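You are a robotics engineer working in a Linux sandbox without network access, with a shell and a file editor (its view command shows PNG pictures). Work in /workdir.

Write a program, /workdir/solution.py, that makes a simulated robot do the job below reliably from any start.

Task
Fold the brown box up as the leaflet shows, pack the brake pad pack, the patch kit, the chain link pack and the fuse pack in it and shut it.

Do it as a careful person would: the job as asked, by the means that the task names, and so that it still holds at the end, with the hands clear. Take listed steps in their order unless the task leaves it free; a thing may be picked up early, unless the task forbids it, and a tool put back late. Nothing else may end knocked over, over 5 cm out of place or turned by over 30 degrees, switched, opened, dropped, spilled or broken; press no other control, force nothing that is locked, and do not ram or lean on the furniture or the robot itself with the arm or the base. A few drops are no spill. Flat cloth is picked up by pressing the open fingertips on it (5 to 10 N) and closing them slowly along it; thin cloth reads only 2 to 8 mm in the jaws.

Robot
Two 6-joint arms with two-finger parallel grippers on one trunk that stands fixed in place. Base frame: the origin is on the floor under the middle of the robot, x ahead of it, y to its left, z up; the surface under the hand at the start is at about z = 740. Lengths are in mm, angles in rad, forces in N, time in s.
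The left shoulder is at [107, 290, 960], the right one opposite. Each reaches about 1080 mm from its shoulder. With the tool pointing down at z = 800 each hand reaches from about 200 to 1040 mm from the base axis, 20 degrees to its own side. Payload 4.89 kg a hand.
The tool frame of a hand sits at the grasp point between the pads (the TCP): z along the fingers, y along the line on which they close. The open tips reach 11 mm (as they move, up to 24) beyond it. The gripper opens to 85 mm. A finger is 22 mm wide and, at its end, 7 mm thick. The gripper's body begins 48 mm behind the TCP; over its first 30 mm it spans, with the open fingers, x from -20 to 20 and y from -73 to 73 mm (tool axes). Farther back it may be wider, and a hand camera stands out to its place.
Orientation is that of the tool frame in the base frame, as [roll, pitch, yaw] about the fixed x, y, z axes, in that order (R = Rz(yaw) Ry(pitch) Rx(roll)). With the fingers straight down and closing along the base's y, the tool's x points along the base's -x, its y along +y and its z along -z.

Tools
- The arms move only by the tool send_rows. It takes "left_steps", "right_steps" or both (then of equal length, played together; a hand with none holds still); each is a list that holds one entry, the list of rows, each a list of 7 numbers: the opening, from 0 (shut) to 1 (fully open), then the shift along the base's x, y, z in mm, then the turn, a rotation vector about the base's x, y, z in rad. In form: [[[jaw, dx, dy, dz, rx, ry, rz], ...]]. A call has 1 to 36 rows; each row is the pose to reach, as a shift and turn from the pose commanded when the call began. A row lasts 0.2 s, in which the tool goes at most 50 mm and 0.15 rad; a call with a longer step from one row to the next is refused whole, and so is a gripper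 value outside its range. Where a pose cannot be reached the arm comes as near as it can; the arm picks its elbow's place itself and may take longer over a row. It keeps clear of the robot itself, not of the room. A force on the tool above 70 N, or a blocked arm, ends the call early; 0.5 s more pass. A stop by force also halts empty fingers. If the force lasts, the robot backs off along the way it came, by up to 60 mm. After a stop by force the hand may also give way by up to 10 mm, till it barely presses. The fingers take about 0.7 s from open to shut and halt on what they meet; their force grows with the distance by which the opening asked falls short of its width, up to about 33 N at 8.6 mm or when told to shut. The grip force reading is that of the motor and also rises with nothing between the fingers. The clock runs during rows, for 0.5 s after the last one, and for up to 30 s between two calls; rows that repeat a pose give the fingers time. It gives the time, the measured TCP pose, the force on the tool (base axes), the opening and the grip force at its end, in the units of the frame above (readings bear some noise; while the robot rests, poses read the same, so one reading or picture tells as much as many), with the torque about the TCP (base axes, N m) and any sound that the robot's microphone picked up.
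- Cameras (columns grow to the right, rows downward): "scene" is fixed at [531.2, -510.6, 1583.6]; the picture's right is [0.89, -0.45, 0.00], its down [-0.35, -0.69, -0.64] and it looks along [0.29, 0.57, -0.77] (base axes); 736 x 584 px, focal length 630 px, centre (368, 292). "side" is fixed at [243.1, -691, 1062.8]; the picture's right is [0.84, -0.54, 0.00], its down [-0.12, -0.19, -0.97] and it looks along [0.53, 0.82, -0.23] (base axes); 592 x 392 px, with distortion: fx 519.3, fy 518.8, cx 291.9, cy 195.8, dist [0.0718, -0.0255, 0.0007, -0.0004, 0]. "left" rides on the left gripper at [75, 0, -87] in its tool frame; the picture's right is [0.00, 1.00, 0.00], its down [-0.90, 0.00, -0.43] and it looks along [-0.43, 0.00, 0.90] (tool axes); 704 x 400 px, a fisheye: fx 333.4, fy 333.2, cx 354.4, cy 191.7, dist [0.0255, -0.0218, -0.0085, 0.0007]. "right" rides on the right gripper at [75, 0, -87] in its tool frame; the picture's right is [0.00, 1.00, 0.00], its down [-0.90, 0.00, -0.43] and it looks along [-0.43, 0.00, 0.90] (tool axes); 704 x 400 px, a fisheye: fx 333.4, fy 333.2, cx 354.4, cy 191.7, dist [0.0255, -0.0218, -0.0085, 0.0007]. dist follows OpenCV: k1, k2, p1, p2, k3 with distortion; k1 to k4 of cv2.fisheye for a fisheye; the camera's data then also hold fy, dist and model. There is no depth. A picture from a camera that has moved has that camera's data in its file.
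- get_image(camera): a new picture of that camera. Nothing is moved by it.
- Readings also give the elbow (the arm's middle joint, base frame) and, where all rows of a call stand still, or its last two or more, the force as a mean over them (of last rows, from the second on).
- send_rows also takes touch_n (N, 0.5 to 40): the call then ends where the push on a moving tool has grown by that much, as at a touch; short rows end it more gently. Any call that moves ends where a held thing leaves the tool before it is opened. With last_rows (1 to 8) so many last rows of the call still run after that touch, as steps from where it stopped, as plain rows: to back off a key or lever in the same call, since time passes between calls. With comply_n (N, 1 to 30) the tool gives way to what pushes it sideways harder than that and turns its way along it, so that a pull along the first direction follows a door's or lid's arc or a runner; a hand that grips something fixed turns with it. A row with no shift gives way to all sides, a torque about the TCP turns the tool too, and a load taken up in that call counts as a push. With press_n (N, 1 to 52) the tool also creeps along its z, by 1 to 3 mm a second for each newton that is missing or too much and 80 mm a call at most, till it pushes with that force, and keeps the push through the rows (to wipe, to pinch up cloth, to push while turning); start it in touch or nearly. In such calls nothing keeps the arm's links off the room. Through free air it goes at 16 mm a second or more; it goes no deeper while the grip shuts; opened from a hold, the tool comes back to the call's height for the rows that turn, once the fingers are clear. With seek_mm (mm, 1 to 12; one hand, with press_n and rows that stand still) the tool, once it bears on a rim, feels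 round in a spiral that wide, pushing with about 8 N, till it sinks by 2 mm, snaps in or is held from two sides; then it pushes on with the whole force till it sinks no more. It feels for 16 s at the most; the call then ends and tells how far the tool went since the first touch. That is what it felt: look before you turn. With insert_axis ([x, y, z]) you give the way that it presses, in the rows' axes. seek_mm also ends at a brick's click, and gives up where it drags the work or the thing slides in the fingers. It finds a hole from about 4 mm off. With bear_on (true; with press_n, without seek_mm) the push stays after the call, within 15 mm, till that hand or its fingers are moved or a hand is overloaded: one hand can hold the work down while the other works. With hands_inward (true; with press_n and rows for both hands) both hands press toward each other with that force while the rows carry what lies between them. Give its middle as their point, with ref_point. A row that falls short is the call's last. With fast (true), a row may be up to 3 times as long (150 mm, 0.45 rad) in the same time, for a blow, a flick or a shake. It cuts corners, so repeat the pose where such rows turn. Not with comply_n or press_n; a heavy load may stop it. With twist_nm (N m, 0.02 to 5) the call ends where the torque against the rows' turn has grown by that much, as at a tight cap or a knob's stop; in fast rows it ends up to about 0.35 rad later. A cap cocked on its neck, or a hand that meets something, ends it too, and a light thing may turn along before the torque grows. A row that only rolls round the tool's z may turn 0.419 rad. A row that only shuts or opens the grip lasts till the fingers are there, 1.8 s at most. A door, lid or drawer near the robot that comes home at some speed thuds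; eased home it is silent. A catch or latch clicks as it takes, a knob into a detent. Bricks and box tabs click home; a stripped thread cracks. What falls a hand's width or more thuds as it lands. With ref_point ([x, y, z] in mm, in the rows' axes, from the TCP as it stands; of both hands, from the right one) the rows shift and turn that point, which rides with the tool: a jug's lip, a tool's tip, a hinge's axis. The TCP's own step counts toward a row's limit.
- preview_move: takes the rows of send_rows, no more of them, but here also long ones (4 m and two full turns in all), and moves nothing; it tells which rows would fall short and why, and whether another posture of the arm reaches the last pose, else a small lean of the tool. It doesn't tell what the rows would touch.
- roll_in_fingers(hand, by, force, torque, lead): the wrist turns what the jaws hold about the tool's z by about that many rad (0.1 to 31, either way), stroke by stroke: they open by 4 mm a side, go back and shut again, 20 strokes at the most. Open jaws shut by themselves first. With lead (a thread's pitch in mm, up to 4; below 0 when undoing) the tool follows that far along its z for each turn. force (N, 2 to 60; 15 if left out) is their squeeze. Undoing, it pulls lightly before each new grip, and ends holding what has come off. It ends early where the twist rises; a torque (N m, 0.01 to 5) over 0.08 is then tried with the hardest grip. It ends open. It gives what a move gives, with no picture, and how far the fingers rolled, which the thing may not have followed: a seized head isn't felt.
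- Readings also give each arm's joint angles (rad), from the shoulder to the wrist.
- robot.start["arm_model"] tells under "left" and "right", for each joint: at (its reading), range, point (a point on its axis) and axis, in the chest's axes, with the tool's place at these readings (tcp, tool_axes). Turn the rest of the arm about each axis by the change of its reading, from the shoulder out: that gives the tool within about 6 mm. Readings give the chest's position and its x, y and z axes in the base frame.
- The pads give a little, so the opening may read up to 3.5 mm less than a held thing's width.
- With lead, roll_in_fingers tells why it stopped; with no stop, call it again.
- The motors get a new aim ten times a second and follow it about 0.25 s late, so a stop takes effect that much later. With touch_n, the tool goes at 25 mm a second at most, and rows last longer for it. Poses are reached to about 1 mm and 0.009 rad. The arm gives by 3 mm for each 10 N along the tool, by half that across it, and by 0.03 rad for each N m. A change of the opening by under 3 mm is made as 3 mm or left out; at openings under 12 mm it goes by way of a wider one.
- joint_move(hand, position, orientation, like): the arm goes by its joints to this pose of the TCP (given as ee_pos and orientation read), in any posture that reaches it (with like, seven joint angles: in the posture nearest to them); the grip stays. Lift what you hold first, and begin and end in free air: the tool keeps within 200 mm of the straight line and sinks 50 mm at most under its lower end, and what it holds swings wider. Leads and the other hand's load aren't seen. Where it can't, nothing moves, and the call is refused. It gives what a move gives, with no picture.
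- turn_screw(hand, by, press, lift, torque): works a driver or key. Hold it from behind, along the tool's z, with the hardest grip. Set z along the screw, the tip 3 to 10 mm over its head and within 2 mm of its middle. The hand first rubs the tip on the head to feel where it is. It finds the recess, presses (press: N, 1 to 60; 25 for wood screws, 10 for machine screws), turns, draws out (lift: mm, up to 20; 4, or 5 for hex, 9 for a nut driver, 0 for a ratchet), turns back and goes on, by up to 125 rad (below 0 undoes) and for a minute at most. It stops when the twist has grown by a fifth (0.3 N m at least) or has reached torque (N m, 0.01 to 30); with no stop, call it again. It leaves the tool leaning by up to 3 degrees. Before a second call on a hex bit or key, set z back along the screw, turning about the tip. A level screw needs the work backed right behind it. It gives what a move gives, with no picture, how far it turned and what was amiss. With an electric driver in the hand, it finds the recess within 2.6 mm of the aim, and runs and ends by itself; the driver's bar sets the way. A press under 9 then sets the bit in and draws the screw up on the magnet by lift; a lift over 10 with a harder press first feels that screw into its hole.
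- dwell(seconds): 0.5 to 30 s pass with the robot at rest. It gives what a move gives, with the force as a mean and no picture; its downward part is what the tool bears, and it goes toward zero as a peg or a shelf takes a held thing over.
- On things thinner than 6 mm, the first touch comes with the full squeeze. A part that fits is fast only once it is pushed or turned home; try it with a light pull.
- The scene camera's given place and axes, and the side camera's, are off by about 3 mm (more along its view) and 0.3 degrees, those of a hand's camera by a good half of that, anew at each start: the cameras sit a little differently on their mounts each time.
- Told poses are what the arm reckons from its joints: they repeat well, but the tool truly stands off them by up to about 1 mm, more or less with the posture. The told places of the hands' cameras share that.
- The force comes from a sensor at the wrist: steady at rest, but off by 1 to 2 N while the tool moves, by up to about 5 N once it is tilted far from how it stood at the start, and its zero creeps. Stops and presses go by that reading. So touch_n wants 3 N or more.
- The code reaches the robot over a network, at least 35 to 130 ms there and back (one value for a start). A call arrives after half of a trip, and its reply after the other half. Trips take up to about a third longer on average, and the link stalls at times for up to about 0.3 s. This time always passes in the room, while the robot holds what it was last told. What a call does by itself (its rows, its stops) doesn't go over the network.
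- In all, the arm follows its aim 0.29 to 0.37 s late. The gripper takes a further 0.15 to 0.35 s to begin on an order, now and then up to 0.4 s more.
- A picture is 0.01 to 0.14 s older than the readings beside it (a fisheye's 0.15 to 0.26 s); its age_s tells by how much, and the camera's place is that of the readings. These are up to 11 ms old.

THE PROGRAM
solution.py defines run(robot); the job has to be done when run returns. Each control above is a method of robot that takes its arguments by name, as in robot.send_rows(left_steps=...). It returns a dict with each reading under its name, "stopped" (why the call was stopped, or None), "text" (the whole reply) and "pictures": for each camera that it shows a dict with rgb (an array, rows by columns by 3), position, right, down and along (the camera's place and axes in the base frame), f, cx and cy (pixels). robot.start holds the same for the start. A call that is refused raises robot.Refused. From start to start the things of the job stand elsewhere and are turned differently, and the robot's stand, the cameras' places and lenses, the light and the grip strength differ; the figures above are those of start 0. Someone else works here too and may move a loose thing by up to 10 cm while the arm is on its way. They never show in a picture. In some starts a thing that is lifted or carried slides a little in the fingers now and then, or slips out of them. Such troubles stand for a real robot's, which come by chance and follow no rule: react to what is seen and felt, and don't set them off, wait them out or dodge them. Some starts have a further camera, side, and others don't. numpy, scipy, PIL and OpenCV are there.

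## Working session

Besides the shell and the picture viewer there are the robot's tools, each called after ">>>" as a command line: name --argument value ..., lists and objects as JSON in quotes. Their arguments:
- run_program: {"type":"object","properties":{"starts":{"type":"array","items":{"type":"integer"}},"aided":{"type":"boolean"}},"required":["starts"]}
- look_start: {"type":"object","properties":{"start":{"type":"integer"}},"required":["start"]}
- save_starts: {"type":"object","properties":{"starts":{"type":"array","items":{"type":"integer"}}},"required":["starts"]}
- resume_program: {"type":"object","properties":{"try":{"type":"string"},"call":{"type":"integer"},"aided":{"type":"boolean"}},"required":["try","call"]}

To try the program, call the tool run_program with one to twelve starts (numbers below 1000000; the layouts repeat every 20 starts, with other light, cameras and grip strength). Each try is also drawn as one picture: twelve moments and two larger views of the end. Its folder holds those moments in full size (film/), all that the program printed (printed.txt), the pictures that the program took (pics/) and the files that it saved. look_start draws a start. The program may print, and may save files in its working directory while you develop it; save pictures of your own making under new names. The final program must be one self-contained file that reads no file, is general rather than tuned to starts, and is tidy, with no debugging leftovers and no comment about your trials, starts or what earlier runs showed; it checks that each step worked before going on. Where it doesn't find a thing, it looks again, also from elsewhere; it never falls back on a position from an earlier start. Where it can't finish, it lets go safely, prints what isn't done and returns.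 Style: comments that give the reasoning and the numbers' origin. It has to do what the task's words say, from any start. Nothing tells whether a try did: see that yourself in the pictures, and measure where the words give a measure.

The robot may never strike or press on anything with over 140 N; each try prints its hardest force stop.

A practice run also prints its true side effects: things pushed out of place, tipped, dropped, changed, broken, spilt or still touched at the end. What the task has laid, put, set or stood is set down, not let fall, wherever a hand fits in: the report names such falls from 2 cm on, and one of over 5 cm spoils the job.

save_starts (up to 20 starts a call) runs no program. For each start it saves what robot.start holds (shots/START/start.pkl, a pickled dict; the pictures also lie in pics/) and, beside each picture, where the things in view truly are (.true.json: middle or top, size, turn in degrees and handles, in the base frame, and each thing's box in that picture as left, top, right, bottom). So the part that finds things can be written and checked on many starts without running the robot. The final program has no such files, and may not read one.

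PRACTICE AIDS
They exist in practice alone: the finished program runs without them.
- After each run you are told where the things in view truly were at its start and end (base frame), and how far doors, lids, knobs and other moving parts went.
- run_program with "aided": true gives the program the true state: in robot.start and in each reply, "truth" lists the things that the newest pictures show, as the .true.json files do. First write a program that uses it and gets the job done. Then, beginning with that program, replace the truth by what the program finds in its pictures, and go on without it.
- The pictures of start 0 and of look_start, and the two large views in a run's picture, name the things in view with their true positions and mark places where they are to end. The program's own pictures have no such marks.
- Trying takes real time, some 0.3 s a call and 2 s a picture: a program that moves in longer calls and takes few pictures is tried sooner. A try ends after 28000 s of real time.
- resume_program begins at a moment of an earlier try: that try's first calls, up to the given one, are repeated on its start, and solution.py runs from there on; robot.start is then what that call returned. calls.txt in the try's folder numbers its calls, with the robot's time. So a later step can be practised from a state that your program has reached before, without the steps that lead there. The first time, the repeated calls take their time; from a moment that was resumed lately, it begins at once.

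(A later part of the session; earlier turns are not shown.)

>>> run_program --starts '[20,21,23,28,34,39]' --aided true

```text
start 20: the program ran to its end; ended at 601 s after 241 calls; force stops 0; side effects: spares box front is still touched; spares box roll is still touched; spares box inner is still touched; picture: runs/028_start20/film.png
truly, at the start (base frame, mm): brown box middle [745.0, 79.0, 741.0], turned -173.0 degrees; brake pad pack middle [613.0, 309.0, 750.0], turned 145.0 degrees; brown box inside top [746.0, 77.0, 743.0], turned -173.0 degrees; patch kit middle [689.0, 413.0, 750.0], turned -157.0 degrees; chain link pack middle [881.0, 408.0, 749.0], turned -44.0 degrees; fuse pack middle [710.0, 325.0, 749.0], turned 78.0 degrees; brown box right back ear middle [638.0, -45.0, 741.0], turned to 0.0 degrees (shut 90.0, open 0.0); brown box right lid wing middle [661.0, -153.0, 741.0], turned to 0.0 degrees (shut 90.0, open 0.0); brown box right side middle [625.0, 65.0, 741.0], turned to 0.0 degrees (shut 90.0, open 0.0); brown box back wall middle [758.0, -31.0, 741.0], turned to -0.0 degrees (shut 90.0, open 0.0); brown box lid middle [771.0, -137.0, 741.0], turned to 0.0 degrees (shut 90.0, open 0.0); brown box lid flap middle [783.0, -237.0, 741.0], turned to 0.0 degrees (shut 90.0, open 0.0); brown box right front ear middle [612.0, 177.0, 741.0], turned to -0.0 degrees (shut 90.0, open 0.0); brown box left lid wing middle [881.0, -127.0, 741.0], turned to 0.0 degrees (shut 90.0, open 0.0); brown box left back ear middle [879.0, -17.0, 741.0], turned to 0.0 degrees (shut 90.0, open 0.0); brown box front wall middle [732.0, 190.0, 741.0], turned to -0.0 degrees (shut 90.0, open 0.0)
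truly, at the end (base frame, mm): brown box middle [670.0, 107.0, 798.0], turned -176.0 degrees; brake pad pack middle [613.0, 309.0, 750.0], turned 145.0 degrees; brown box inside top [670.0, 105.0, 800.0], turned -176.0 degrees; patch kit middle [689.0, 413.0, 750.0], turned -157.0 degrees; chain link pack middle [881.0, 408.0, 749.0], turned -44.0 degrees; fuse pack middle [710.0, 325.0, 749.0], turned 78.0 degrees; brown box right front ear middle [605.0, 181.0, 848.0], turned to 89.5 degrees (shut 90.0, open 0.0); brown box left front ear middle [737.0, 191.0, 822.0], turned to 89.5 degrees (shut 90.0, open 0.0); brown box wall top middle [676.0, 184.0, 861.0], turned to 44.7 degrees (shut 90.0, open 0.0); brown box inner wall middle [673.0, 175.0, 840.0], turned to 113.7 degrees (shut 90.0, open 0.0); brown box front wall middle [671.0, 190.0, 835.0], turned to 88.7 degrees (shut 90.0, open 0.0); brown box right side middle [580.0, 96.0, 841.0], turned to 88.9 degrees (shut 90.0, open 0.0); brown box left side middle [770.0, 111.0, 804.0], turned to 89.0 degrees (shut 90.0, open 0.0); brown box left back ear middle [747.0, 26.0, 797.0], turned to 89.1 degrees (shut 90.0, open 0.0); brown box right back ear middle [611.0, 16.0, 824.0], turned to 89.0 degrees (shut 90.0, open 0.0); brown box back wall middle [675.0, -3.0, 783.0], turned to 1.5 degrees (shut 90.0, open 0.0)
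truly, parts that move: brown box right back ear turns from 90 (shut) to 0 (open) degrees: 0 at the start, -49.3 to 152.5 on the way, 89 at the end; brown box right lid wing turns from 90 (shut) to 0 (open) degrees: 0 at the start, 0 to 0.5 on the way, 0.5 at the end; brown box right side turns from 90 (shut) to 0 (open) degrees: 0 at the start, 0 to 152 on the way, 88.9 at the end; brown box back wall turns from 90 (shut) to 0 (open) degrees: -0 at the start, -0.4 to 1.7 on the way, 1.5 at the end; brown box lid turns from 90 (shut) to 0 (open) degrees: 0 at the start, -0.4 to 0 on the way, -0.1 at the end; brown box lid flap turns from 90 (shut) to 0 (open) degrees: 0 at the start, 0 to 0.6 on the way, 0.6 at the end; brown box right front ear turns from 90 (shut) to 0 (open) degrees: -0 at the start, -49.3 to 153.4 on the way, 89.5 at the end; brown box left lid wing turns from 90 (shut) to 0 (open) degrees: 0 at the start, 0 to 1.4 on the way, 1.4 at the end
fold the near side: the near side stands at 4 degrees
latch the inner wall: 45 is not a number from 0.5 to 40
latch the inner wall: 45 is not a number from 0.5 to 40
latch the inner wall: 45 is not a number from 0.5 to 40
latch the inner wall: 45 is not a number from 0.5 to 40
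Not done: latch the inner wall, fold the near wing, fold the far wing, fold the flap, raise the lid, pack the brake pad pack, pack the patch kit, pack the chain link pack, pack the fuse pack, shut the lid

start 21: the program ran to its end; ended at 659 s after 263 calls; force stops 0; side effects: spares box front is still touched; spares box inner is still touched; picture: runs/028_start21/film.png
truly, at the start (base frame, mm): brown box middle [581.0, 67.0, 741.0], turned 165.0 degrees; brake pad pack middle [541.0, 448.0, 750.0], turned 165.0 degrees; brown box inside top [581.0, 65.0, 743.0], turned 165.0 degrees; patch kit middle [608.0, 334.0, 750.0], turned -129.0 degrees; chain link pack middle [499.0, 347.0, 749.0], turned 135.0 degrees; fuse pack middle [768.0, 355.0, 749.0], turned -25.0 degrees; brown box back wall middle [552.0, -41.0, 741.0], turned to -0.0 degrees (shut 90.0, open 0.0); brown box lid middle [524.0, -143.0, 741.0], turned to 0.0 degrees (shut 90.0, open 0.0); brown box left back ear middle [669.0, -72.0, 741.0], turned to 0.0 degrees (shut 90.0, open 0.0); brown box right back ear middle [435.0, -9.0, 741.0], turned to 0.0 degrees (shut 90.0, open 0.0); brown box left lid wing middle [630.0, -175.0, 741.0], turned to 0.0 degrees (shut 90.0, open 0.0); brown box right lid wing middle [416.0, -117.0, 741.0], turned to 0.0 degrees (shut 90.0, open 0.0); brown box left side middle [698.0, 35.0, 741.0], turned to 0.0 degrees (shut 90.0, open 0.0); brown box right side middle [464.0, 98.0, 741.0], turned to 0.0 degrees (shut 90.0, open 0.0); brown box right front ear middle [494.0, 207.0, 741.0], turned to -0.0 degrees (shut 90.0, open 0.0); brown box lid flap middle [498.0, -241.0, 741.0], turned to 0.0 degrees (shut 90.0, open 0.0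)
truly, at the end (base frame, mm): brown box middle [528.0, 115.0, 798.0], turned -176.0 degrees; brake pad pack middle [541.0, 448.0, 750.0], turned 165.0 degrees; brown box inside top [528.0, 113.0, 799.0], turned -176.0 degrees; patch kit middle [608.0, 334.0, 750.0], turned -129.0 degrees; chain link pack middle [499.0, 347.0, 749.0], turned 135.0 degrees; fuse pack middle [768.0, 355.0, 749.0], turned -25.0 degrees; brown box right front ear middle [462.0, 189.0, 846.0], turned to 89.5 degrees (shut 90.0, open 0.0); brown box left front ear middle [596.0, 197.0, 826.0], turned to 89.6 degrees (shut 90.0, open 0.0); brown box wall top middle [533.0, 191.0, 862.0], turned to 39.7 degrees (shut 90.0, open 0.0); brown box inner wall middle [531.0, 181.0, 842.0], turned to 114.7 degrees (shut 90.0, open 0.0); brown box front wall middle [529.0, 197.0, 836.0], turned to 88.7 degrees (shut 90.0, open 0.0); brown box left side middle [628.0, 117.0, 808.0], turned to 88.8 degrees (shut 90.0, open 0.0); brown box right side middle [436.0, 105.0, 836.0], turned to 88.2 degrees (shut 90.0, open 0.0); brown box left back ear middle [604.0, 33.0, 798.0], turned to 88.8 degrees (shut 90.0, open 0.0); brown box right back ear middle [466.0, 24.0, 819.0], turned to 88.1 degrees (shut 90.0, open 0.0); brown box back wall middle [532.0, 5.0, 780.0], turned to 1.5 degrees (shut 90.0, open 0.0)
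truly, parts that move: brown box back wall turns from 90 (shut) to 0 (open) degrees: -0 at the start, -0.1 to 2 on the way, 1.5 at the end; brown box lid turns from 90 (shut) to 0 (open) degrees: 0 at the start, -0.3 to 0 on the way, -0 at the end; brown box left back ear turns from 90 (shut) to 0 (open) degrees: 0 at the start, -50.1 to 151.9 on the way, 88.8 at the end; brown box right back ear turns from 90 (shut) to 0 (open) degrees: 0 at the start, -42.2 to 151.2 on the way, 88.1 at the end; brown box left lid wing turns from 90 (shut) to 0 (open) degrees: 0 at the start, 0 to 1.4 on the way, 1.4 at the end; brown box right lid wing turns from 90 (shut) to 0 (open) degrees: 0 at the start, 0 to 0.2 on the way, 0.2 at the end; brown box left side turns from 90 (shut) to 0 (open) degrees: 0 at the start, 0 to 152.3 on the way, 88.8 at the end; brown box right side turns from 90 (shut) to 0 (open) degrees: 0 at the start, 0 to 150.2 on the way, 88.2 at the end
latch the inner wall: 45 is not a number from 0.5 to 40
latch the inner wall: 45 is not a number from 0.5 to 40
latch the inner wall: 45 is not a number from 0.5 to 40
latch the inner wall: 45 is not a number from 0.5 to 40
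Not done: latch the inner wall, fold the near wing, fold the far wing, fold the flap, raise the lid, pack the brake pad pack, pack the patch kit, pack the chain link pack, pack the fuse pack, shut the lid

start 23: the program ran to its end; ended at 590 s after 241 calls; force stops 0; side effects: spares box front is still touched; spares box roll is still touched; spares box inner is still touched; picture: runs/028_start23/film.png
truly, at the start (base frame, mm): brown box middle [681.0, 115.0, 741.0], turned -170.0 degrees; brake pad pack middle [707.0, 381.0, 750.0], turned 162.0 degrees; brown box inside top [681.0, 113.0, 743.0], turned -170.0 degrees; patch kit middle [843.0, 440.0, 750.0], turned -76.0 degrees; chain link pack middle [857.0, 278.0, 749.0], turned -103.0 degrees; fuse pack middle [945.0, 416.0, 749.0], turned 73.0 degrees; brown box right back ear middle [581.0, -15.0, 741.0], turned to 0.0 degrees (shut 90.0, open 0.0); brown box right lid wing middle [610.0, -121.0, 741.0], turned to 0.0 degrees (shut 90.0, open 0.0); brown box right side middle [561.0, 94.0, 741.0], turned to 0.0 degrees (shut 90.0, open 0.0); brown box back wall middle [700.0, 5.0, 741.0], turned to -0.0 degrees (shut 90.0, open 0.0); brown box lid middle [718.0, -99.0, 741.0], turned to 0.0 degrees (shut 90.0, open 0.0); brown box right front ear middle [542.0, 205.0, 741.0], turned to -0.0 degrees (shut 90.0, open 0.0); brown box lid flap middle [736.0, -199.0, 741.0], turned to 0.0 degrees (shut 90.0, open 0.0); brown box inner wall middle [652.0, 279.0, 741.0], turned to -0.0 degrees (shut 90.0, open 0.0); brown box left back ear middle [819.0, 27.0, 741.0], turned to 0.0 degrees (shut 90.0, open 0.0); brown box wall top middle [656.0, 252.0, 741.0], turned to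 -0.0 degrees (shut 90.0, open 0.0)
truly, at the end (base frame, mm): brown box middle [662.0, 112.0, 800.0], turned -170.0 degrees; brake pad pack middle [707.0, 381.0, 750.0], turned 162.0 degrees; brown box inside top [663.0, 110.0, 802.0], turned -170.0 degrees; patch kit middle [843.0, 440.0, 750.0], turned -76.0 degrees; chain link pack middle [857.0, 278.0, 749.0], turned -103.0 degrees; fuse pack middle [945.0, 416.0, 749.0], turned 73.0 degrees; brown box right front ear middle [592.0, 180.0, 852.0], turned to 89.6 degrees (shut 90.0, open 0.0); brown box left front ear middle [722.0, 204.0, 819.0], turned to 89.6 degrees (shut 90.0, open 0.0); brown box wall top middle [663.0, 191.0, 861.0], turned to 45.5 degrees (shut 90.0, open 0.0); brown box inner wall middle [659.0, 182.0, 840.0], turned to 115.9 degrees (shut 90.0, open 0.0); brown box front wall middle [656.0, 195.0, 835.0], turned to 89.4 degrees (shut 90.0, open 0.0); brown box right side middle [576.0, 93.0, 848.0], turned to 87.8 degrees (shut 90.0, open 0.0); brown box left side middle [762.0, 127.0, 801.0], turned to 87.9 degrees (shut 90.0, open 0.0); brown box right back ear middle [615.0, 15.0, 831.0], turned to 88.1 degrees (shut 90.0, open 0.0); brown box left back ear middle [748.0, 40.0, 797.0], turned to 88.3 degrees (shut 90.0, open 0.0); brown box back wall middle [679.0, 3.0, 787.0], turned to 1.7 degrees (shut 90.0, open 0.0)
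truly, parts that move: brown box right back ear turns from 90 (shut) to 0 (open) degrees: 0 at the start, -35 to 151.4 on the way, 88.1 at the end; brown box right lid wing turns from 90 (shut) to 0 (open) degrees: 0 at the start, 0 to 0.6 on the way, 0.6 at the end; brown box right side turns from 90 (shut) to 0 (open) degrees: 0 at the start, 0 to 148.4 on the way, 87.8 at the end; brown box back wall turns from 90 (shut) to 0 (open) degrees: -0 at the start, -0.2 to 2.2 on the way, 1.7 at the end; brown box lid turns from 90 (shut) to 0 (open) degrees: 0 at the start, -0.4 to 0 on the way, -0 at the end; brown box right front ear turns from 90 (shut) to 0 (open) degrees: -0 at the start, -35 to 153 on the way, 89.6 at the end; brown box lid flap turns from 90 (shut) to 0 (open) degrees: 0 at the start, 0 to 0.6 on the way, 0.2 at the end; brown box inner wall turns from 90 (shut) to 0 (open) degrees: -0 at the start, -0 to 131.8 on the way, 115.9 at the end
latch the inner wall: 45 is not a number from 0.5 to 40
latch the inner wall: 45 is not a number from 0.5 to 40
latch the inner wall: 45 is not a number from 0.5 to 40
latch the inner wall: 45 is not a number from 0.5 to 40
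Not done: latch the inner wall, fold the near wing, fold the far wing, fold the flap, raise the lid, pack the brake pad pack, pack the patch kit, pack the chain link pack, pack the fuse pack, shut the lid

start 28: the program ran to its end; ended at 562 s after 224 calls; force stops 0; side effects: spares box front is still touched; spares box roll is still touched; spares box inner is still touched; picture: runs/028_start28/film.png
truly, at the start (base frame, mm): brown box middle [801.0, 115.0, 741.0], turned -174.0 degrees; brake pad pack middle [711.0, 415.0, 750.0], turned 95.0 degrees; brown box inside top [802.0, 113.0, 743.0], turned -174.0 degrees; patch kit middle [939.0, 471.0, 750.0], turned 60.0 degrees; chain link pack middle [612.0, 412.0, 749.0], turned 175.0 degrees; fuse pack middle [920.0, 368.0, 749.0], turned -77.0 degrees; brown box right back ear middle [693.0, -8.0, 741.0], turned to 0.0 degrees (shut 90.0, open 0.0); brown box right lid wing middle [714.0, -116.0, 741.0], turned to 0.0 degrees (shut 90.0, open 0.0); brown box right side middle [681.0, 102.0, 741.0], turned to 0.0 degrees (shut 90.0, open 0.0); brown box back wall middle [813.0, 4.0, 741.0], turned to -0.0 degrees (shut 90.0, open 0.0); brown box right front ear middle [669.0, 214.0, 741.0], turned to -0.0 degrees (shut 90.0, open 0.0); brown box lid middle [824.0, -101.0, 741.0], turned to 0.0 degrees (shut 90.0, open 0.0); brown box inner wall middle [784.0, 280.0, 741.0], turned to -0.0 degrees (shut 90.0, open 0.0); brown box wall top middle [787.0, 253.0, 741.0], turned to -0.0 degrees (shut 90.0, open 0.0); brown box lid flap middle [835.0, -202.0, 741.0], turned to 0.0 degrees (shut 90.0, open 0.0)
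truly, at the end (base frame, mm): brown box middle [684.0, 118.0, 798.0], turned -173.0 degrees; brake pad pack middle [711.0, 415.0, 750.0], turned 95.0 degrees; brown box inside top [684.0, 117.0, 799.0], turned -173.0 degrees; patch kit middle [939.0, 471.0, 750.0], turned 60.0 degrees; chain link pack middle [612.0, 412.0, 749.0], turned 175.0 degrees; fuse pack middle [920.0, 368.0, 749.0], turned -77.0 degrees; brown box right front ear middle [616.0, 190.0, 848.0], turned to 89.5 degrees (shut 90.0, open 0.0); brown box left front ear middle [749.0, 206.0, 819.0], turned to 89.5 degrees (shut 90.0, open 0.0); brown box wall top middle [688.0, 197.0, 859.0], turned to 42.0 degrees (shut 90.0, open 0.0); brown box inner wall middle [685.0, 187.0, 839.0], turned to 115.2 degrees (shut 90.0, open 0.0); brown box front wall middle [682.0, 201.0, 833.0], turned to 89.1 degrees (shut 90.0, open 0.0); brown box right side middle [595.0, 105.0, 843.0], turned to 87.8 degrees (shut 90.0, open 0.0); brown box left side middle [784.0, 126.0, 801.0], turned to 87.8 degrees (shut 90.0, open 0.0); brown box right back ear middle [629.0, 25.0, 826.0], turned to 88.7 degrees (shut 90.0, open 0.0); brown box left back ear middle [764.0, 41.0, 797.0], turned to 88.8 degrees (shut 90.0, open 0.0); brown box back wall middle [693.0, 8.0, 784.0], turned to 1.5 degrees (shut 90.0, open 0.0)
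truly, parts that move: brown box right back ear turns from 90 (shut) to 0 (open) degrees: 0 at the start, -39.3 to 152 on the way, 88.7 at the end; brown box right lid wing turns from 90 (shut) to 0 (open) degrees: 0 at the start, 0 to 0.5 on the way, 0.5 at the end; brown box right side turns from 90 (shut) to 0 (open) degrees: 0 at the start, 0 to 149.4 on the way, 87.8 at the end; brown box back wall turns from 90 (shut) to 0 (open) degrees: -0 at the start, -0.2 to 1.9 on the way, 1.5 at the end; brown box right front ear turns from 90 (shut) to 0 (open) degrees: -0 at the start, -39.4 to 151.5 on the way, 89.5 at the end; brown box lid turns from 90 (shut) to 0 (open) degrees: 0 at the start, -0.3 to 0 on the way, -0 at the end; brown box inner wall turns from 90 (shut) to 0 (open) degrees: -0 at the start, -0 to 134.5 on the way, 115.2 at the end; brown box wall top turns from 90 (shut) to 0 (open) degrees: -0 at the start, -0.9 to 57.3 on the way, 42 at the end
latch the inner wall: 45 is not a number from 0.5 to 40
latch the inner wall: 45 is not a number from 0.5 to 40
latch the inner wall: 45 is not a number from 0.5 to 40
latch the inner wall: 45 is not a number from 0.5 to 40
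Not done: latch the inner wall, fold the near wing, fold the far wing, fold the flap, raise the lid, pack the brake pad pack, pack the patch kit, pack the chain link pack, pack the fuse pack, shut the lid

start 34: the program ran to its end; ended at 624 s after 256 calls; force stops 0; side effects: spares box front is still touched; spares box roll is still touched; spares box inner is still touched; picture: runs/028_start34/film.png
truly, at the start (base frame, mm): brown box middle [586.0, 60.0, 741.0], turned -152.0 degrees; brake pad pack middle [664.0, 297.0, 750.0], turned 52.0 degrees; brown box inside top [587.0, 59.0, 743.0], turned -152.0 degrees; patch kit middle [579.0, 386.0, 750.0], turned 7.0 degrees; chain link pack middle [685.0, 429.0, 749.0], turned -162.0 degrees; fuse pack middle [835.0, 205.0, 749.0], turned -54.0 degrees; brown box right side middle [480.0, 3.0, 741.0], turned to 0.0 degrees (shut 90.0, open 0.0); brown box back wall middle [639.0, -38.0, 741.0], turned to -0.0 degrees (shut 90.0, open 0.0); brown box right back ear middle [533.0, -95.0, 741.0], turned to 0.0 degrees (shut 90.0, open 0.0); brown box front wall middle [533.0, 158.0, 741.0], turned to -0.0 degrees (shut 90.0, open 0.0); brown box right front ear middle [426.0, 102.0, 741.0], turned to -0.0 degrees (shut 90.0, open 0.0); brown box left side middle [693.0, 118.0, 741.0], turned to 0.0 degrees (shut 90.0, open 0.0); brown box wall top middle [520.0, 183.0, 741.0], turned to -0.0 degrees (shut 90.0, open 0.0); brown box left back ear middle [745.0, 20.0, 741.0], turned to 0.0 degrees (shut 90.0, open 0.0); brown box lid middle [690.0, -131.0, 741.0], turned to 0.0 degrees (shut 90.0, open 0.0); brown box right lid wing middle [593.0, -186.0, 741.0], turned to 0.0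 degrees (shut 90.0, open 0.0)
truly, at the end (base frame, mm): brown box middle [549.0, 16.0, 800.0], turned -180.0 degrees; brake pad pack middle [664.0, 297.0, 750.0], turned 52.0 degrees; brown box inside top [550.0, 14.0, 801.0], turned -180.0 degrees; patch kit middle [579.0, 386.0, 750.0], turned 7.0 degrees; chain link pack middle [685.0, 429.0, 749.0], turned -162.0 degrees; fuse pack middle [835.0, 205.0, 749.0], turned -54.0 degrees; brown box right front ear middle [492.0, 95.0, 851.0], turned to 89.6 degrees (shut 90.0, open 0.0); brown box left front ear middle [624.0, 96.0, 819.0], turned to 89.6 degrees (shut 90.0, open 0.0); brown box wall top middle [564.0, 93.0, 861.0], turned to 43.7 degrees (shut 90.0, open 0.0); brown box inner wall middle [559.0, 86.0, 839.0], turned to 119.2 degrees (shut 90.0, open 0.0); brown box front wall middle [558.0, 99.0, 835.0], turned to 89.6 degrees (shut 90.0, open 0.0); brown box right side middle [460.0, 13.0, 847.0], turned to 88.2 degrees (shut 90.0, open 0.0); brown box left side middle [650.0, 13.0, 801.0], turned to 88.2 degrees (shut 90.0, open 0.0); brown box right back ear middle [485.0, -71.0, 830.0], turned to 88.3 degrees (shut 90.0, open 0.0); brown box left back ear middle [620.0, -70.0, 797.0], turned to 88.8 degrees (shut 90.0, open 0.0); brown box back wall middle [546.0, -94.0, 786.0], turned to 1.4 degrees (shut 90.0, open 0.0)
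truly, parts that move: brown box right side turns from 90 (shut) to 0 (open) degrees: 0 at the start, 0 to 150.3 on the way, 88.2 at the end; brown box back wall turns from 90 (shut) to 0 (open) degrees: -0 at the start, -0 to 2 on the way, 1.4 at the end; brown box right back ear turns from 90 (shut) to 0 (open) degrees: 0 at the start, -42.7 to 151.6 on the way, 88.3 at the end; brown box front wall turns from 90 (shut) to 0 (open) degrees: -0 at the start, -0.2 to 91 on the way, 89.6 at the end; brown box right front ear turns from 90 (shut) to 0 (open) degrees: -0 at the start, -42.7 to 151.7 on the way, 89.6 at the end; brown box left side turns from 90 (shut) to 0 (open) degrees: 0 at the start, 0 to 150.8 on the way, 88.2 at the end; brown box wall top turns from 90 (shut) to 0 (open) degrees: -0 at the start, -0 to 58.6 on the way, 43.7 at the end; brown box left back ear turns from 90 (shut) to 0 (open) degrees: 0 at the start, -44.5 to 152.3 on the way, 88.8 at the end
latch the inner wall: 45 is not a number from 0.5 to 40
latch the inner wall: 45 is not a number from 0.5 to 40
latch the inner wall: 45 is not a number from 0.5 to 40
latch the inner wall: 45 is not a number from 0.5 to 40
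Not done: latch the inner wall, fold the near wing, fold the far wing, fold the flap, raise the lid, pack the brake pad pack, pack the patch kit, pack the chain link pack, pack the fuse pack, shut the lid

start 39: the program ran to its end; ended at 595 s after 252 calls; force stops 0; side effects: spares box front is still touched; spares box roll is still touched; spares box inner is still touched; picture: runs/028_start39/film.png
truly, at the start (base frame, mm): brown box middle [484.0, 29.0, 741.0], turned -144.0 degrees; brake pad pack middle [406.0, 308.0, 750.0], turned -26.0 degrees; brown box inside top [485.0, 27.0, 743.0], turned -144.0 degrees; patch kit middle [569.0, 318.0, 750.0], turned 33.0 degrees; chain link pack middle [576.0, 397.0, 749.0], turned -172.0 degrees; fuse pack middle [716.0, 310.0, 749.0], turned -85.0 degrees; brown box back wall middle [549.0, -61.0, 741.0], turned to -0.0 degrees (shut 90.0, open 0.0); brown box left side middle [582.0, 100.0, 741.0], turned to 0.0 degrees (shut 90.0, open 0.0); brown box left back ear middle [647.0, 10.0, 741.0], turned to 0.0 degrees (shut 90.0, open 0.0); brown box lid middle [612.0, -147.0, 741.0], turned to 0.0 degrees (shut 90.0, open 0.0); brown box front wall middle [419.0, 119.0, 741.0], turned to -0.0 degrees (shut 90.0, open 0.0); brown box left lid wing middle [703.0, -85.0, 741.0], turned to 0.0 degrees (shut 90.0, open 0.0); brown box left front ear middle [516.0, 191.0, 741.0], turned to -0.0 degrees (shut 90.0, open 0.0); brown box right side middle [386.0, -42.0, 741.0], turned to 0.0 degrees (shut 90.0, open 0.0); brown box right back ear middle [451.0, -132.0, 741.0], turned to 0.0 degrees (shut 90.0, open 0.0); brown box wall top middle [402.0, 141.0, 741.0], turned to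 -0.0 degrees (shut 90.0, open 0.0)
truly, at the end (base frame, mm): brown box middle [452.0, -37.0, 801.0], turned -177.0 degrees; brake pad pack middle [406.0, 308.0, 750.0], turned -26.0 degrees; brown box inside top [452.0, -39.0, 802.0], turned -177.0 degrees; patch kit middle [569.0, 318.0, 750.0], turned 33.0 degrees; chain link pack middle [576.0, 397.0, 749.0], turned -172.0 degrees; fuse pack middle [716.0, 310.0, 749.0], turned -85.0 degrees; brown box right front ear middle [390.0, 39.0, 851.0], turned to 89.6 degrees (shut 90.0, open 0.0); brown box left front ear middle [522.0, 46.0, 822.0], turned to 89.5 degrees (shut 90.0, open 0.0); brown box wall top middle [462.0, 40.0, 862.0], turned to 43.8 degrees (shut 90.0, open 0.0); brown box inner wall middle [457.0, 32.0, 842.0], turned to 115.5 degrees (shut 90.0, open 0.0); brown box front wall middle [455.0, 46.0, 837.0], turned to 89.3 degrees (shut 90.0, open 0.0); brown box right side middle [363.0, -46.0, 847.0], turned to 89.5 degrees (shut 90.0, open 0.0); brown box left side middle [552.0, -35.0, 803.0], turned to 87.8 degrees (shut 90.0, open 0.0); brown box left back ear middle [528.0, -120.0, 799.0], turned to 88.8 degrees (shut 90.0, open 0.0); brown box right back ear middle [392.0, -127.0, 829.0], turned to 88.6 degrees (shut 90.0, open 0.0); brown box back wall middle [455.0, -148.0, 787.0], turned to 1.4 degrees (shut 90.0, open 0.0)
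truly, parts that move: brown box back wall turns from 90 (shut) to 0 (open) degrees: -0 at the start, -0.4 to 1.7 on the way, 1.4 at the end; brown box left side turns from 90 (shut) to 0 (open) degrees: 0 at the start, 0 to 149.7 on the way, 87.8 at the end; brown box left back ear turns from 90 (shut) to 0 (open) degrees: 0 at the start, -39.9 to 152.4 on the way, 88.8 at the end; brown box lid turns from 90 (shut) to 0 (open) degrees: 0 at the start, -0.4 to 0 on the way, -0 at the end; brown box front wall turns from 90 (shut) to 0 (open) degrees: -0 at the start, -0.2 to 90.8 on the way, 89.3 at the end; brown box left lid wing turns from 90 (shut) to 0 (open) degrees: 0 at the start, 0 to 1.4 on the way, 1.3 at the end; brown box left front ear turns from 90 (shut) to 0 (open) degrees: -0 at the start, -40 to 152.3 on the way, 89.5 at the end; brown box right side turns from 90 (shut) to 0 (open) degrees: 0 at the start, 0 to 152.9 on the way, 89.5 at the end
latch the inner wall: 45 is not a number from 0.5 to 40
latch the inner wall: 45 is not a number from 0.5 to 40
latch the inner wall: 45 is not a number from 0.5 to 40
latch the inner wall: 45 is not a number from 0.5 to 40
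Not done: latch the inner wall, fold the near wing, fold the far wing, fold the flap, raise the lid, pack the brake pad pack, pack the patch kit, pack the chain link pack, pack the fuse pack, shut the lid
```

```bash
cd /workdir && ./sm 28 0 | grep -v "is not a number" | cut -c1-170; ./lg 28_20 | grep -n "" | sed -n '/fold the near side/,/fold the far side/p' | cut -c1-170 | head -50
```

```text
#### 028_start20
18 SEE pic[4] slide_to_place:939 ok=True n91 sh0.42 sp0.44 err [1.8 0.7 -1.4] -0.1 0.1s
50 FOLD near side False ['pic12 4 m-0.56', 'pic13 2 m-0.62'] true 0.3
PRINT fold the near side: the near side stands at 4 degrees
153 FOLD front wall True ['pic27 47 m-0.01'] true 51.1
PRINT Not done: latch the inner wall, fold the near wing, fold the far wing, fold the flap, raise the lid, pack the brake pad pack, pack the patch kit, pack the chain lin
slides 1 done: Sn=88 Enf=90 Enb=90 Efb=90 FW=51 Sf=89 Eff=90 IW=35 END t 601 calls 241 cpu 9
#### 028_start21
PRINT Not done: latch the inner wall, fold the near wing, fold the far wing, fold the flap, raise the lid, pack the brake pad pack, pack the patch kit, pack the chain lin
slides 5 done: Sn=88 Sf=88 Enf=91 Enb=89 Efb=90 IW=36 Eff=90 FW=51 END t 659 calls 263 cpu 9
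#### 028_start23
PRINT Not done: latch the inner wall, fold the near wing, fold the far wing, fold the flap, raise the lid, pack the brake pad pack, pack the patch kit, pack the chain lin
slides 3 done: Sn=87 Enf=90 Enb=89 Efb=89 IW=35 FW=51 Sf=88 Eff=89 END t 590 calls 241 cpu 8
#### 028_start28
105 FOLD far front ear True ['pic20 82 m0.02'] true 90.7
PRINT Not done: latch the inner wall, fold the near wing, fold the far wing, fold the flap, raise the lid, pack the brake pad pack, pack the patch kit, pack the chain lin
slides 2 done: Sn=88 Enf=89 Enb=90 IW=35 Sf=88 Efb=90 FW=51 Eff=91 END t 562 calls 224 cpu 8
#### 028_start34
141 FOLD front wall True ['pic24 59 m-0.15'] true 51.2
PRINT Not done: latch the inner wall, fold the near wing, fold the far wing, fold the flap, raise the lid, pack the brake pad pack, pack the patch kit, pack the chain lin
slides 4 done: Sn=88 Sf=88 Enf=90 Enb=89 Efb=90 FW=51 Wn=1 Eff=90 IW=34 END t 624 calls 256 cpu 9
#### 028_start39
PRINT Not done: latch the inner wall, fold the near wing, fold the far wing, fold the flap, raise the lid, pack the brake pad pack, pack the patch kit, pack the chain lin
slides 4 done: Sn=90 Sf=88 Eff=90 Enb=90 Efb=90 FW=51 Enf=90 IW=35 END t 595 calls 252 cpu 9
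35:== fold the near side (call 30, t 61)
36: 31 62.6 r go_home:756 tip[-40 -230.8 170] F[0 1 -0] w85.3 
37: 32 66.7 l land:888 tip[45.2 -9.7 71] F[0 1 -2] w85.3 
38: 33 70.3 l land:889 tip[44.7 -9.5 8.7] F[-0 0 -0] w85.3 TOUCH
39: 34 72.2 l pin:903 tip[45 -9.7 7.9] F[-11 2 42] w85.5 
40: 35 SEE pic[11] pin:906 ok=True n206 sh0.91 sp0.28 err [-0.9 0 -1.4] 0.1 0.1s 
41: 36 76.1 r lift_panel:963 tip[-79.7 -9.8 14.4] F[0 1 0] w0.0 
42: 37 78.2 r lift_panel:964 tip[-79.1 -9.7 3.7] F[-0 1 1] w0.0 TOUCH
43: 38 80.9 r lift_panel:966 tip[-164.3 -10.2 28.1] F[-0 0 1] w0.0 
44: 39 83.0 r lift_panel:968 tip[-164.6 -9.9 0.6] F[-0 1 0] w0.0 
45: 40 84.4 r lift_panel:974 tip[-163 -9.8 0.4] F[-2 2 1] w0.0 TOUCH
46: 41 89.5 r lift_panel:981 tip[-126.9 -10.2 43.2] F[-1 0 -0] w0.0 
47: 42 92.0 wait FL[-7 -0 41] FR[-1 0 -0] 
48: 43 94.5 r lift_panel:984 tip[-167.4 -10.7 8.6] F[0 1 0] w0.0 
49: 44 100.4 r fold_panel:997 tip[-76.8 -10 17.9] F[1 1 -0] w0.0 
50: 45 107.0 wait FL[-6 -0 41] FR[0 1 0] 
51: 46 109.5 r fold_panel:1000 tip[-149.9 -10.2 39.9] F[0 1 0] w0.0 
52: 47 112.4 r go_home:756 tip[-58.5 -230 170.5] F[-0 1 0] w85.3 
53: 48 SEE pic[12] is_folded:871 ok=True n143 sh0.55 sp0.62 err [-0.6 -0 -1.4] 0.1 0.1s 
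54: 49 114.3 r go_home:756 tip[-8.3 -280.1 169.9] F[-0 1 -0] w85.3 
55: 50 SEE pic[13] is_folded:871 ok=True n104 sh0.57 sp0.60 err [-1.4 0.1 -1.4] 0.1 0.1s 
56: 50 FOLD near side False ['pic12 4 m-0.56', 'pic13 2 m-0.62'] true 0.3
57:PRINT fold the near side: the near side stands at 4 degrees
58: 51 115.9 l let_go:1277 tip[44.3 -9.4 91.1] F[0 -0 -2] w85.3 
59: 52 117.7 r let_go:1277 tip[-7 -280.1 189.4] F[0 0 0] w85.3 
60: 53 119.6 r regain_box:836 tip[-40.9 -250.1 269.8] F[0 1 -0] w85.3 
61: 54 123.5 l regain_box:836 tip[-40 149.6 270] F[-0 -1 -0] w85.3 
62: 56 SEE pic[14, 15] regain_box:837 ok=True n498 sh0.95 sp0.26 err [-0.7 -0.4 -1.4] 0.0 0.2s 
63: 57 125.7 r go_home:756 tip[-40 -229.9 170] F[0 1 0] w85.3 
64: 58 129.8 l land:888 tip[45.4 -9.5 71.1] F[0 0 -2] w85.3 
65: 59 133.4 l land:889 tip[44.6 -9.5 8.8] F[0 0 -1] w85.3 TOUCH
66: 60 135.3 l pin:903 tip[45 -9.3 7.8] F[-11 2 42] w85.5 
67: 61 SEE pic[16] pin:906 ok=True n204 sh0.92 sp0.29 err [-0.5 -0 -1.4] 0.0 0.1s 
68: 62 139.2 r lift_panel:963 tip[-80.2 -9.9 14.7] F[0 1 0] w0.0 BOX 682 72 y3.8 t0
69: 63 141.3 r lift_panel:964 tip[-79.4 -10.5 3.8] F[1 1 2] w0.0 TOUCH
70: 64 143.9 r lift_panel:966 tip[-164.5 -9.9 28] F[0 1 0] w0.0 
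71: 65 146.0 r lift_panel:968 tip[-164.1 -10.2 0.2] F[1 0 -0] w0.0 
72: 66 147.8 r lift_panel:974 tip[-155.1 -10.1 0.8] F[0 0 0] w0.0 BOX 683 72 y3.8 t0 TOUCH
73: 67 152.9 r lift_panel:981 tip[-121.6 -9.5 47.1] F[-9 -2 10] w0.0 Sn=69 BOX 685 72 y3.8 t0
74: 68 155.5 wait FL[-1 1 41] FR[-8 -3 10] 
75: 69 158.0 r lift_panel:984 tip[-160.8 -9.8 7.5] F[1 1 0] w0.0 Sn=36
76: 70 163.9 r fold_panel:997 tip[-72.1 -9.9 24.9] F[-12 -3 15] w0.0 Sn=146 Enf=-22 Enb=-22
77: 71 170.4 wait FL[-1 0 41] FR[-5 -1 8] Sn=152 Enf=-49 Enb=-49
78: 72 172.9 r fold_panel:1000 tip[-143.2 -10.1 38.7] F[1 1 -0] w0.0 Sn=89 Enf=-24 Enb=-24
79: 73 175.6 r go_home:756 tip[-59.3 -229.8 169.8] F[1 1 -0] w84.7 
80: 74 SEE pic[17] is_folded:871 ok=True n233 sh0.91 sp0.29 err [-0.6 -0 -1.4] -0.2 0.1s 
81: 74 FOLD near side True ['pic17 92 m0.60'] true 88.6
82: done: Sn=89 Enf=-24 Enb=-24
83:== fold the far side (call 74, t 176)
```

```bash
cd /workdir && python3 dev/rp.py 28_20 raw 2 1.0 11 12 && grep -n "" runs/028_start20/calls.txt | sed -n 38,42p | cut -c1-400; for s in 20 21 23 28 34 39; do ./lg 28_$s 'lift_panel:9(64|68|74)' | cut -c1-70 | paste - - - | sed 's/lift_panel:9..//g' | cut -c1-200; done
```

```text
38:38 80.9 s send_rows
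39:39 83.0 s send_rows
40:40 84.4 s send_rows
41:41 89.5 s send_rows
42:42 92.0 s dwell
#### 028_start20	 37 78.2 r  tip[-79.1 -9.7 3.7] F[-0 1 1] w0.0 TOUCH	 39 83.0 r  tip[-164.6 -9.9 0.6] F[-0 1 0] w0.0 
 40 84.4 r  tip[-163 -9.8 0.4] F[-2 2 1] w0.0 TOUCH	 63 141.3 r  tip[-79.4 -10.5 3.8] F[1 1 2] w0.0 TOUCH	 65 146.0 r  tip[-164.1 -10.2 0.2] F[1 0 -0] w0.0 
 66 147.8 r  tip[-155.1 -10.1 0.8] F[0 0 0] w0.0 BOX 683	 83 197.8 l  tip[79 9.7 3.1] F[-0 -0 1] w0.0 TOUCH	 85 202.8 l  tip[164.8 10.5 0.3] F[-1 0 0] w0.0 
 86 204.5 l  tip[157 10 1.3] F[-0 0 -0] w0.0 TOUCH	 134 373.9 l  tip[0.1 125.3 3.1] F[0 -1 2] w0.0 TOUCH	 136 378.7 l  tip[-0.2 208.9 0.2] F[-1 0 1] w0.0 
 137 380.4 l  tip[0.3 201.8 0.4] F[-1 2 1] w0.0 TOUCH		
#### 028_start21	 75 159.4 r  tip[-79.8 -9.6 2.9] F[-0 0 -0] w0.0 TOUCH	 77 165.4 r  tip[-164.6 -9.9 -0] F[-0 0 0] w0.0 
 78 167.3 r  tip[-155.9 -9.4 0.1] F[-1 -0 0] w0.0 BOX 53	 95 217.8 l  tip[79.9 10.1 3] F[1 1 2] w0.0 TOUCH	 97 224.0 l  tip[165 9.7 0.2] F[-1 -0 2] w0.0 
 98 226.0 l  tip[155.6 10.2 0.5] F[3 1 0] w0.0 TOUCH	 146 402.5 l  tip[0.2 125 3.2] F[-0 -0 -0] w0.0 TOUCH	 148 407.5 l  tip[-0.1 209.3 -0] F[-0 -0 -0] w0.0 
 149 409.4 l  tip[0.2 200.7 0.3] F[1 2 0] w0.0 TOUCH		
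#### 028_start23	 36 74.8 r  tip[-79.4 -9.7 2.2] F[-0 0 2] w0.0 TOUCH	 38 80.0 r  tip[-164.6 -9.8 -0.6] F[-0 -0 -0] w0.0 
 39 81.8 r  tip[-154.6 -10 -0.9] F[0 0 1] w0.0 TOUCH	 56 132.4 l  tip[79.1 10 3.3] F[-0 0 1] w0.0 TOUCH	 58 137.2 l  tip[164.5 10.3 0.3] F[1 -0 0] w0.0 
 59 139.1 l  tip[157 10.4 0.7] F[1 0 0] w0.0 TOUCH	 107 308.9 l  tip[-0.4 124.8 3.1] F[1 -1 1] w0.0 TOUCH	 109 313.8 l  tip[-0.5 209.2 0.4] F[-0 -0 1] w0.0 
 110 315.6 l  tip[-0.5 201.3 -0] F[-0 1 1] w0.0 TOUCH		
#### 028_start28	 36 79.3 r  tip[-79.1 -10.4 2.2] F[1 1 1] w0.0 TOUCH	 38 84.3 r  tip[-163.5 -9.1 -0.9] F[-0 0 1] w0.0 
 39 86.0 r  tip[-156.6 -9.8 -0.8] F[-0 -0 1] w0.0 BOX 69	 56 136.8 l  tip[79.6 9.7 3.1] F[-0 1 2] w0.0 TOUCH	 58 141.8 l  tip[164.2 10.6 -0] F[0 0 1] w0.0 
 59 143.6 l  tip[157.1 10.7 0.7] F[3 1 0] w0.0 TOUCH	 107 314.5 l  tip[0.8 125.3 3] F[-0 2 2] w0.0 TOUCH	 109 319.4 l  tip[0.2 208.9 0.4] F[0 0 0] w0.0 
 110 321.2 l  tip[0.1 200.9 -0] F[1 2 0] w0.0 TOUCH		
#### 028_start34	 51 107.9 r  tip[-79 -10.7 2.9] F[0 -1 1] w0.0 TOUCH	 53 112.9 r  tip[-164.9 -9.7 0.1] F[0 0 1] w0.0 
 54 114.8 r  tip[-155.5 -9.8 -0.2] F[0 1 -0] w0.0 BOX 56	 71 164.8 l  tip[79.3 10 2.9] F[1 -0 1] w0.0 TOUCH	 73 169.6 l  tip[164.6 9.8 0.3] F[-0 -0 0] w0.0 
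 74 171.5 l  tip[156.2 10.4 1.5] F[2 1 0] w0.0 TOUCH	 122 343.8 l  tip[-0.2 124.8 3] F[-2 0 2] w0.0 TOUCH	 124 348.7 l  tip[-0.7 209.2 0.5] F[-1 1 0] w0.0 
 125 350.5 l  tip[-0.3 200.7 0.5] F[-1 3 1] w0.0 TOUCH		
#### 028_start39	 49 102.6 r  tip[-80.5 -10.5 3.5] F[-0 0 0] w0.0 TOUCH	 51 107.4 r  tip[-164.1 -10.1 0.6] F[-0 0 -0] w0.0 
 52 109.1 r  tip[-155.3 -10.4 0.7] F[0 -0 -1] w0.0 BOX 4	 69 157.2 l  tip[79.8 10.5 3.1] F[-0 -0 1] w0.0 TOUCH	 71 162.2 l  tip[164.7 9.9 -0] F[-2 2 4] w0.0 
 72 164.1 l  tip[155.8 10.2 0.1] F[-0 -0 2] w0.0 TOUCH	 120 329.1 l  tip[-0 125 3.2] F[0 1 1] w0.0 TOUCH	 122 333.9 l  tip[0.2 208.6 0.2] F[-1 -0 1] w0.0 
 123 335.6 l  tip[0.1 201.5 0.6] F[0 2 1] w0.0 TOUCH		
```

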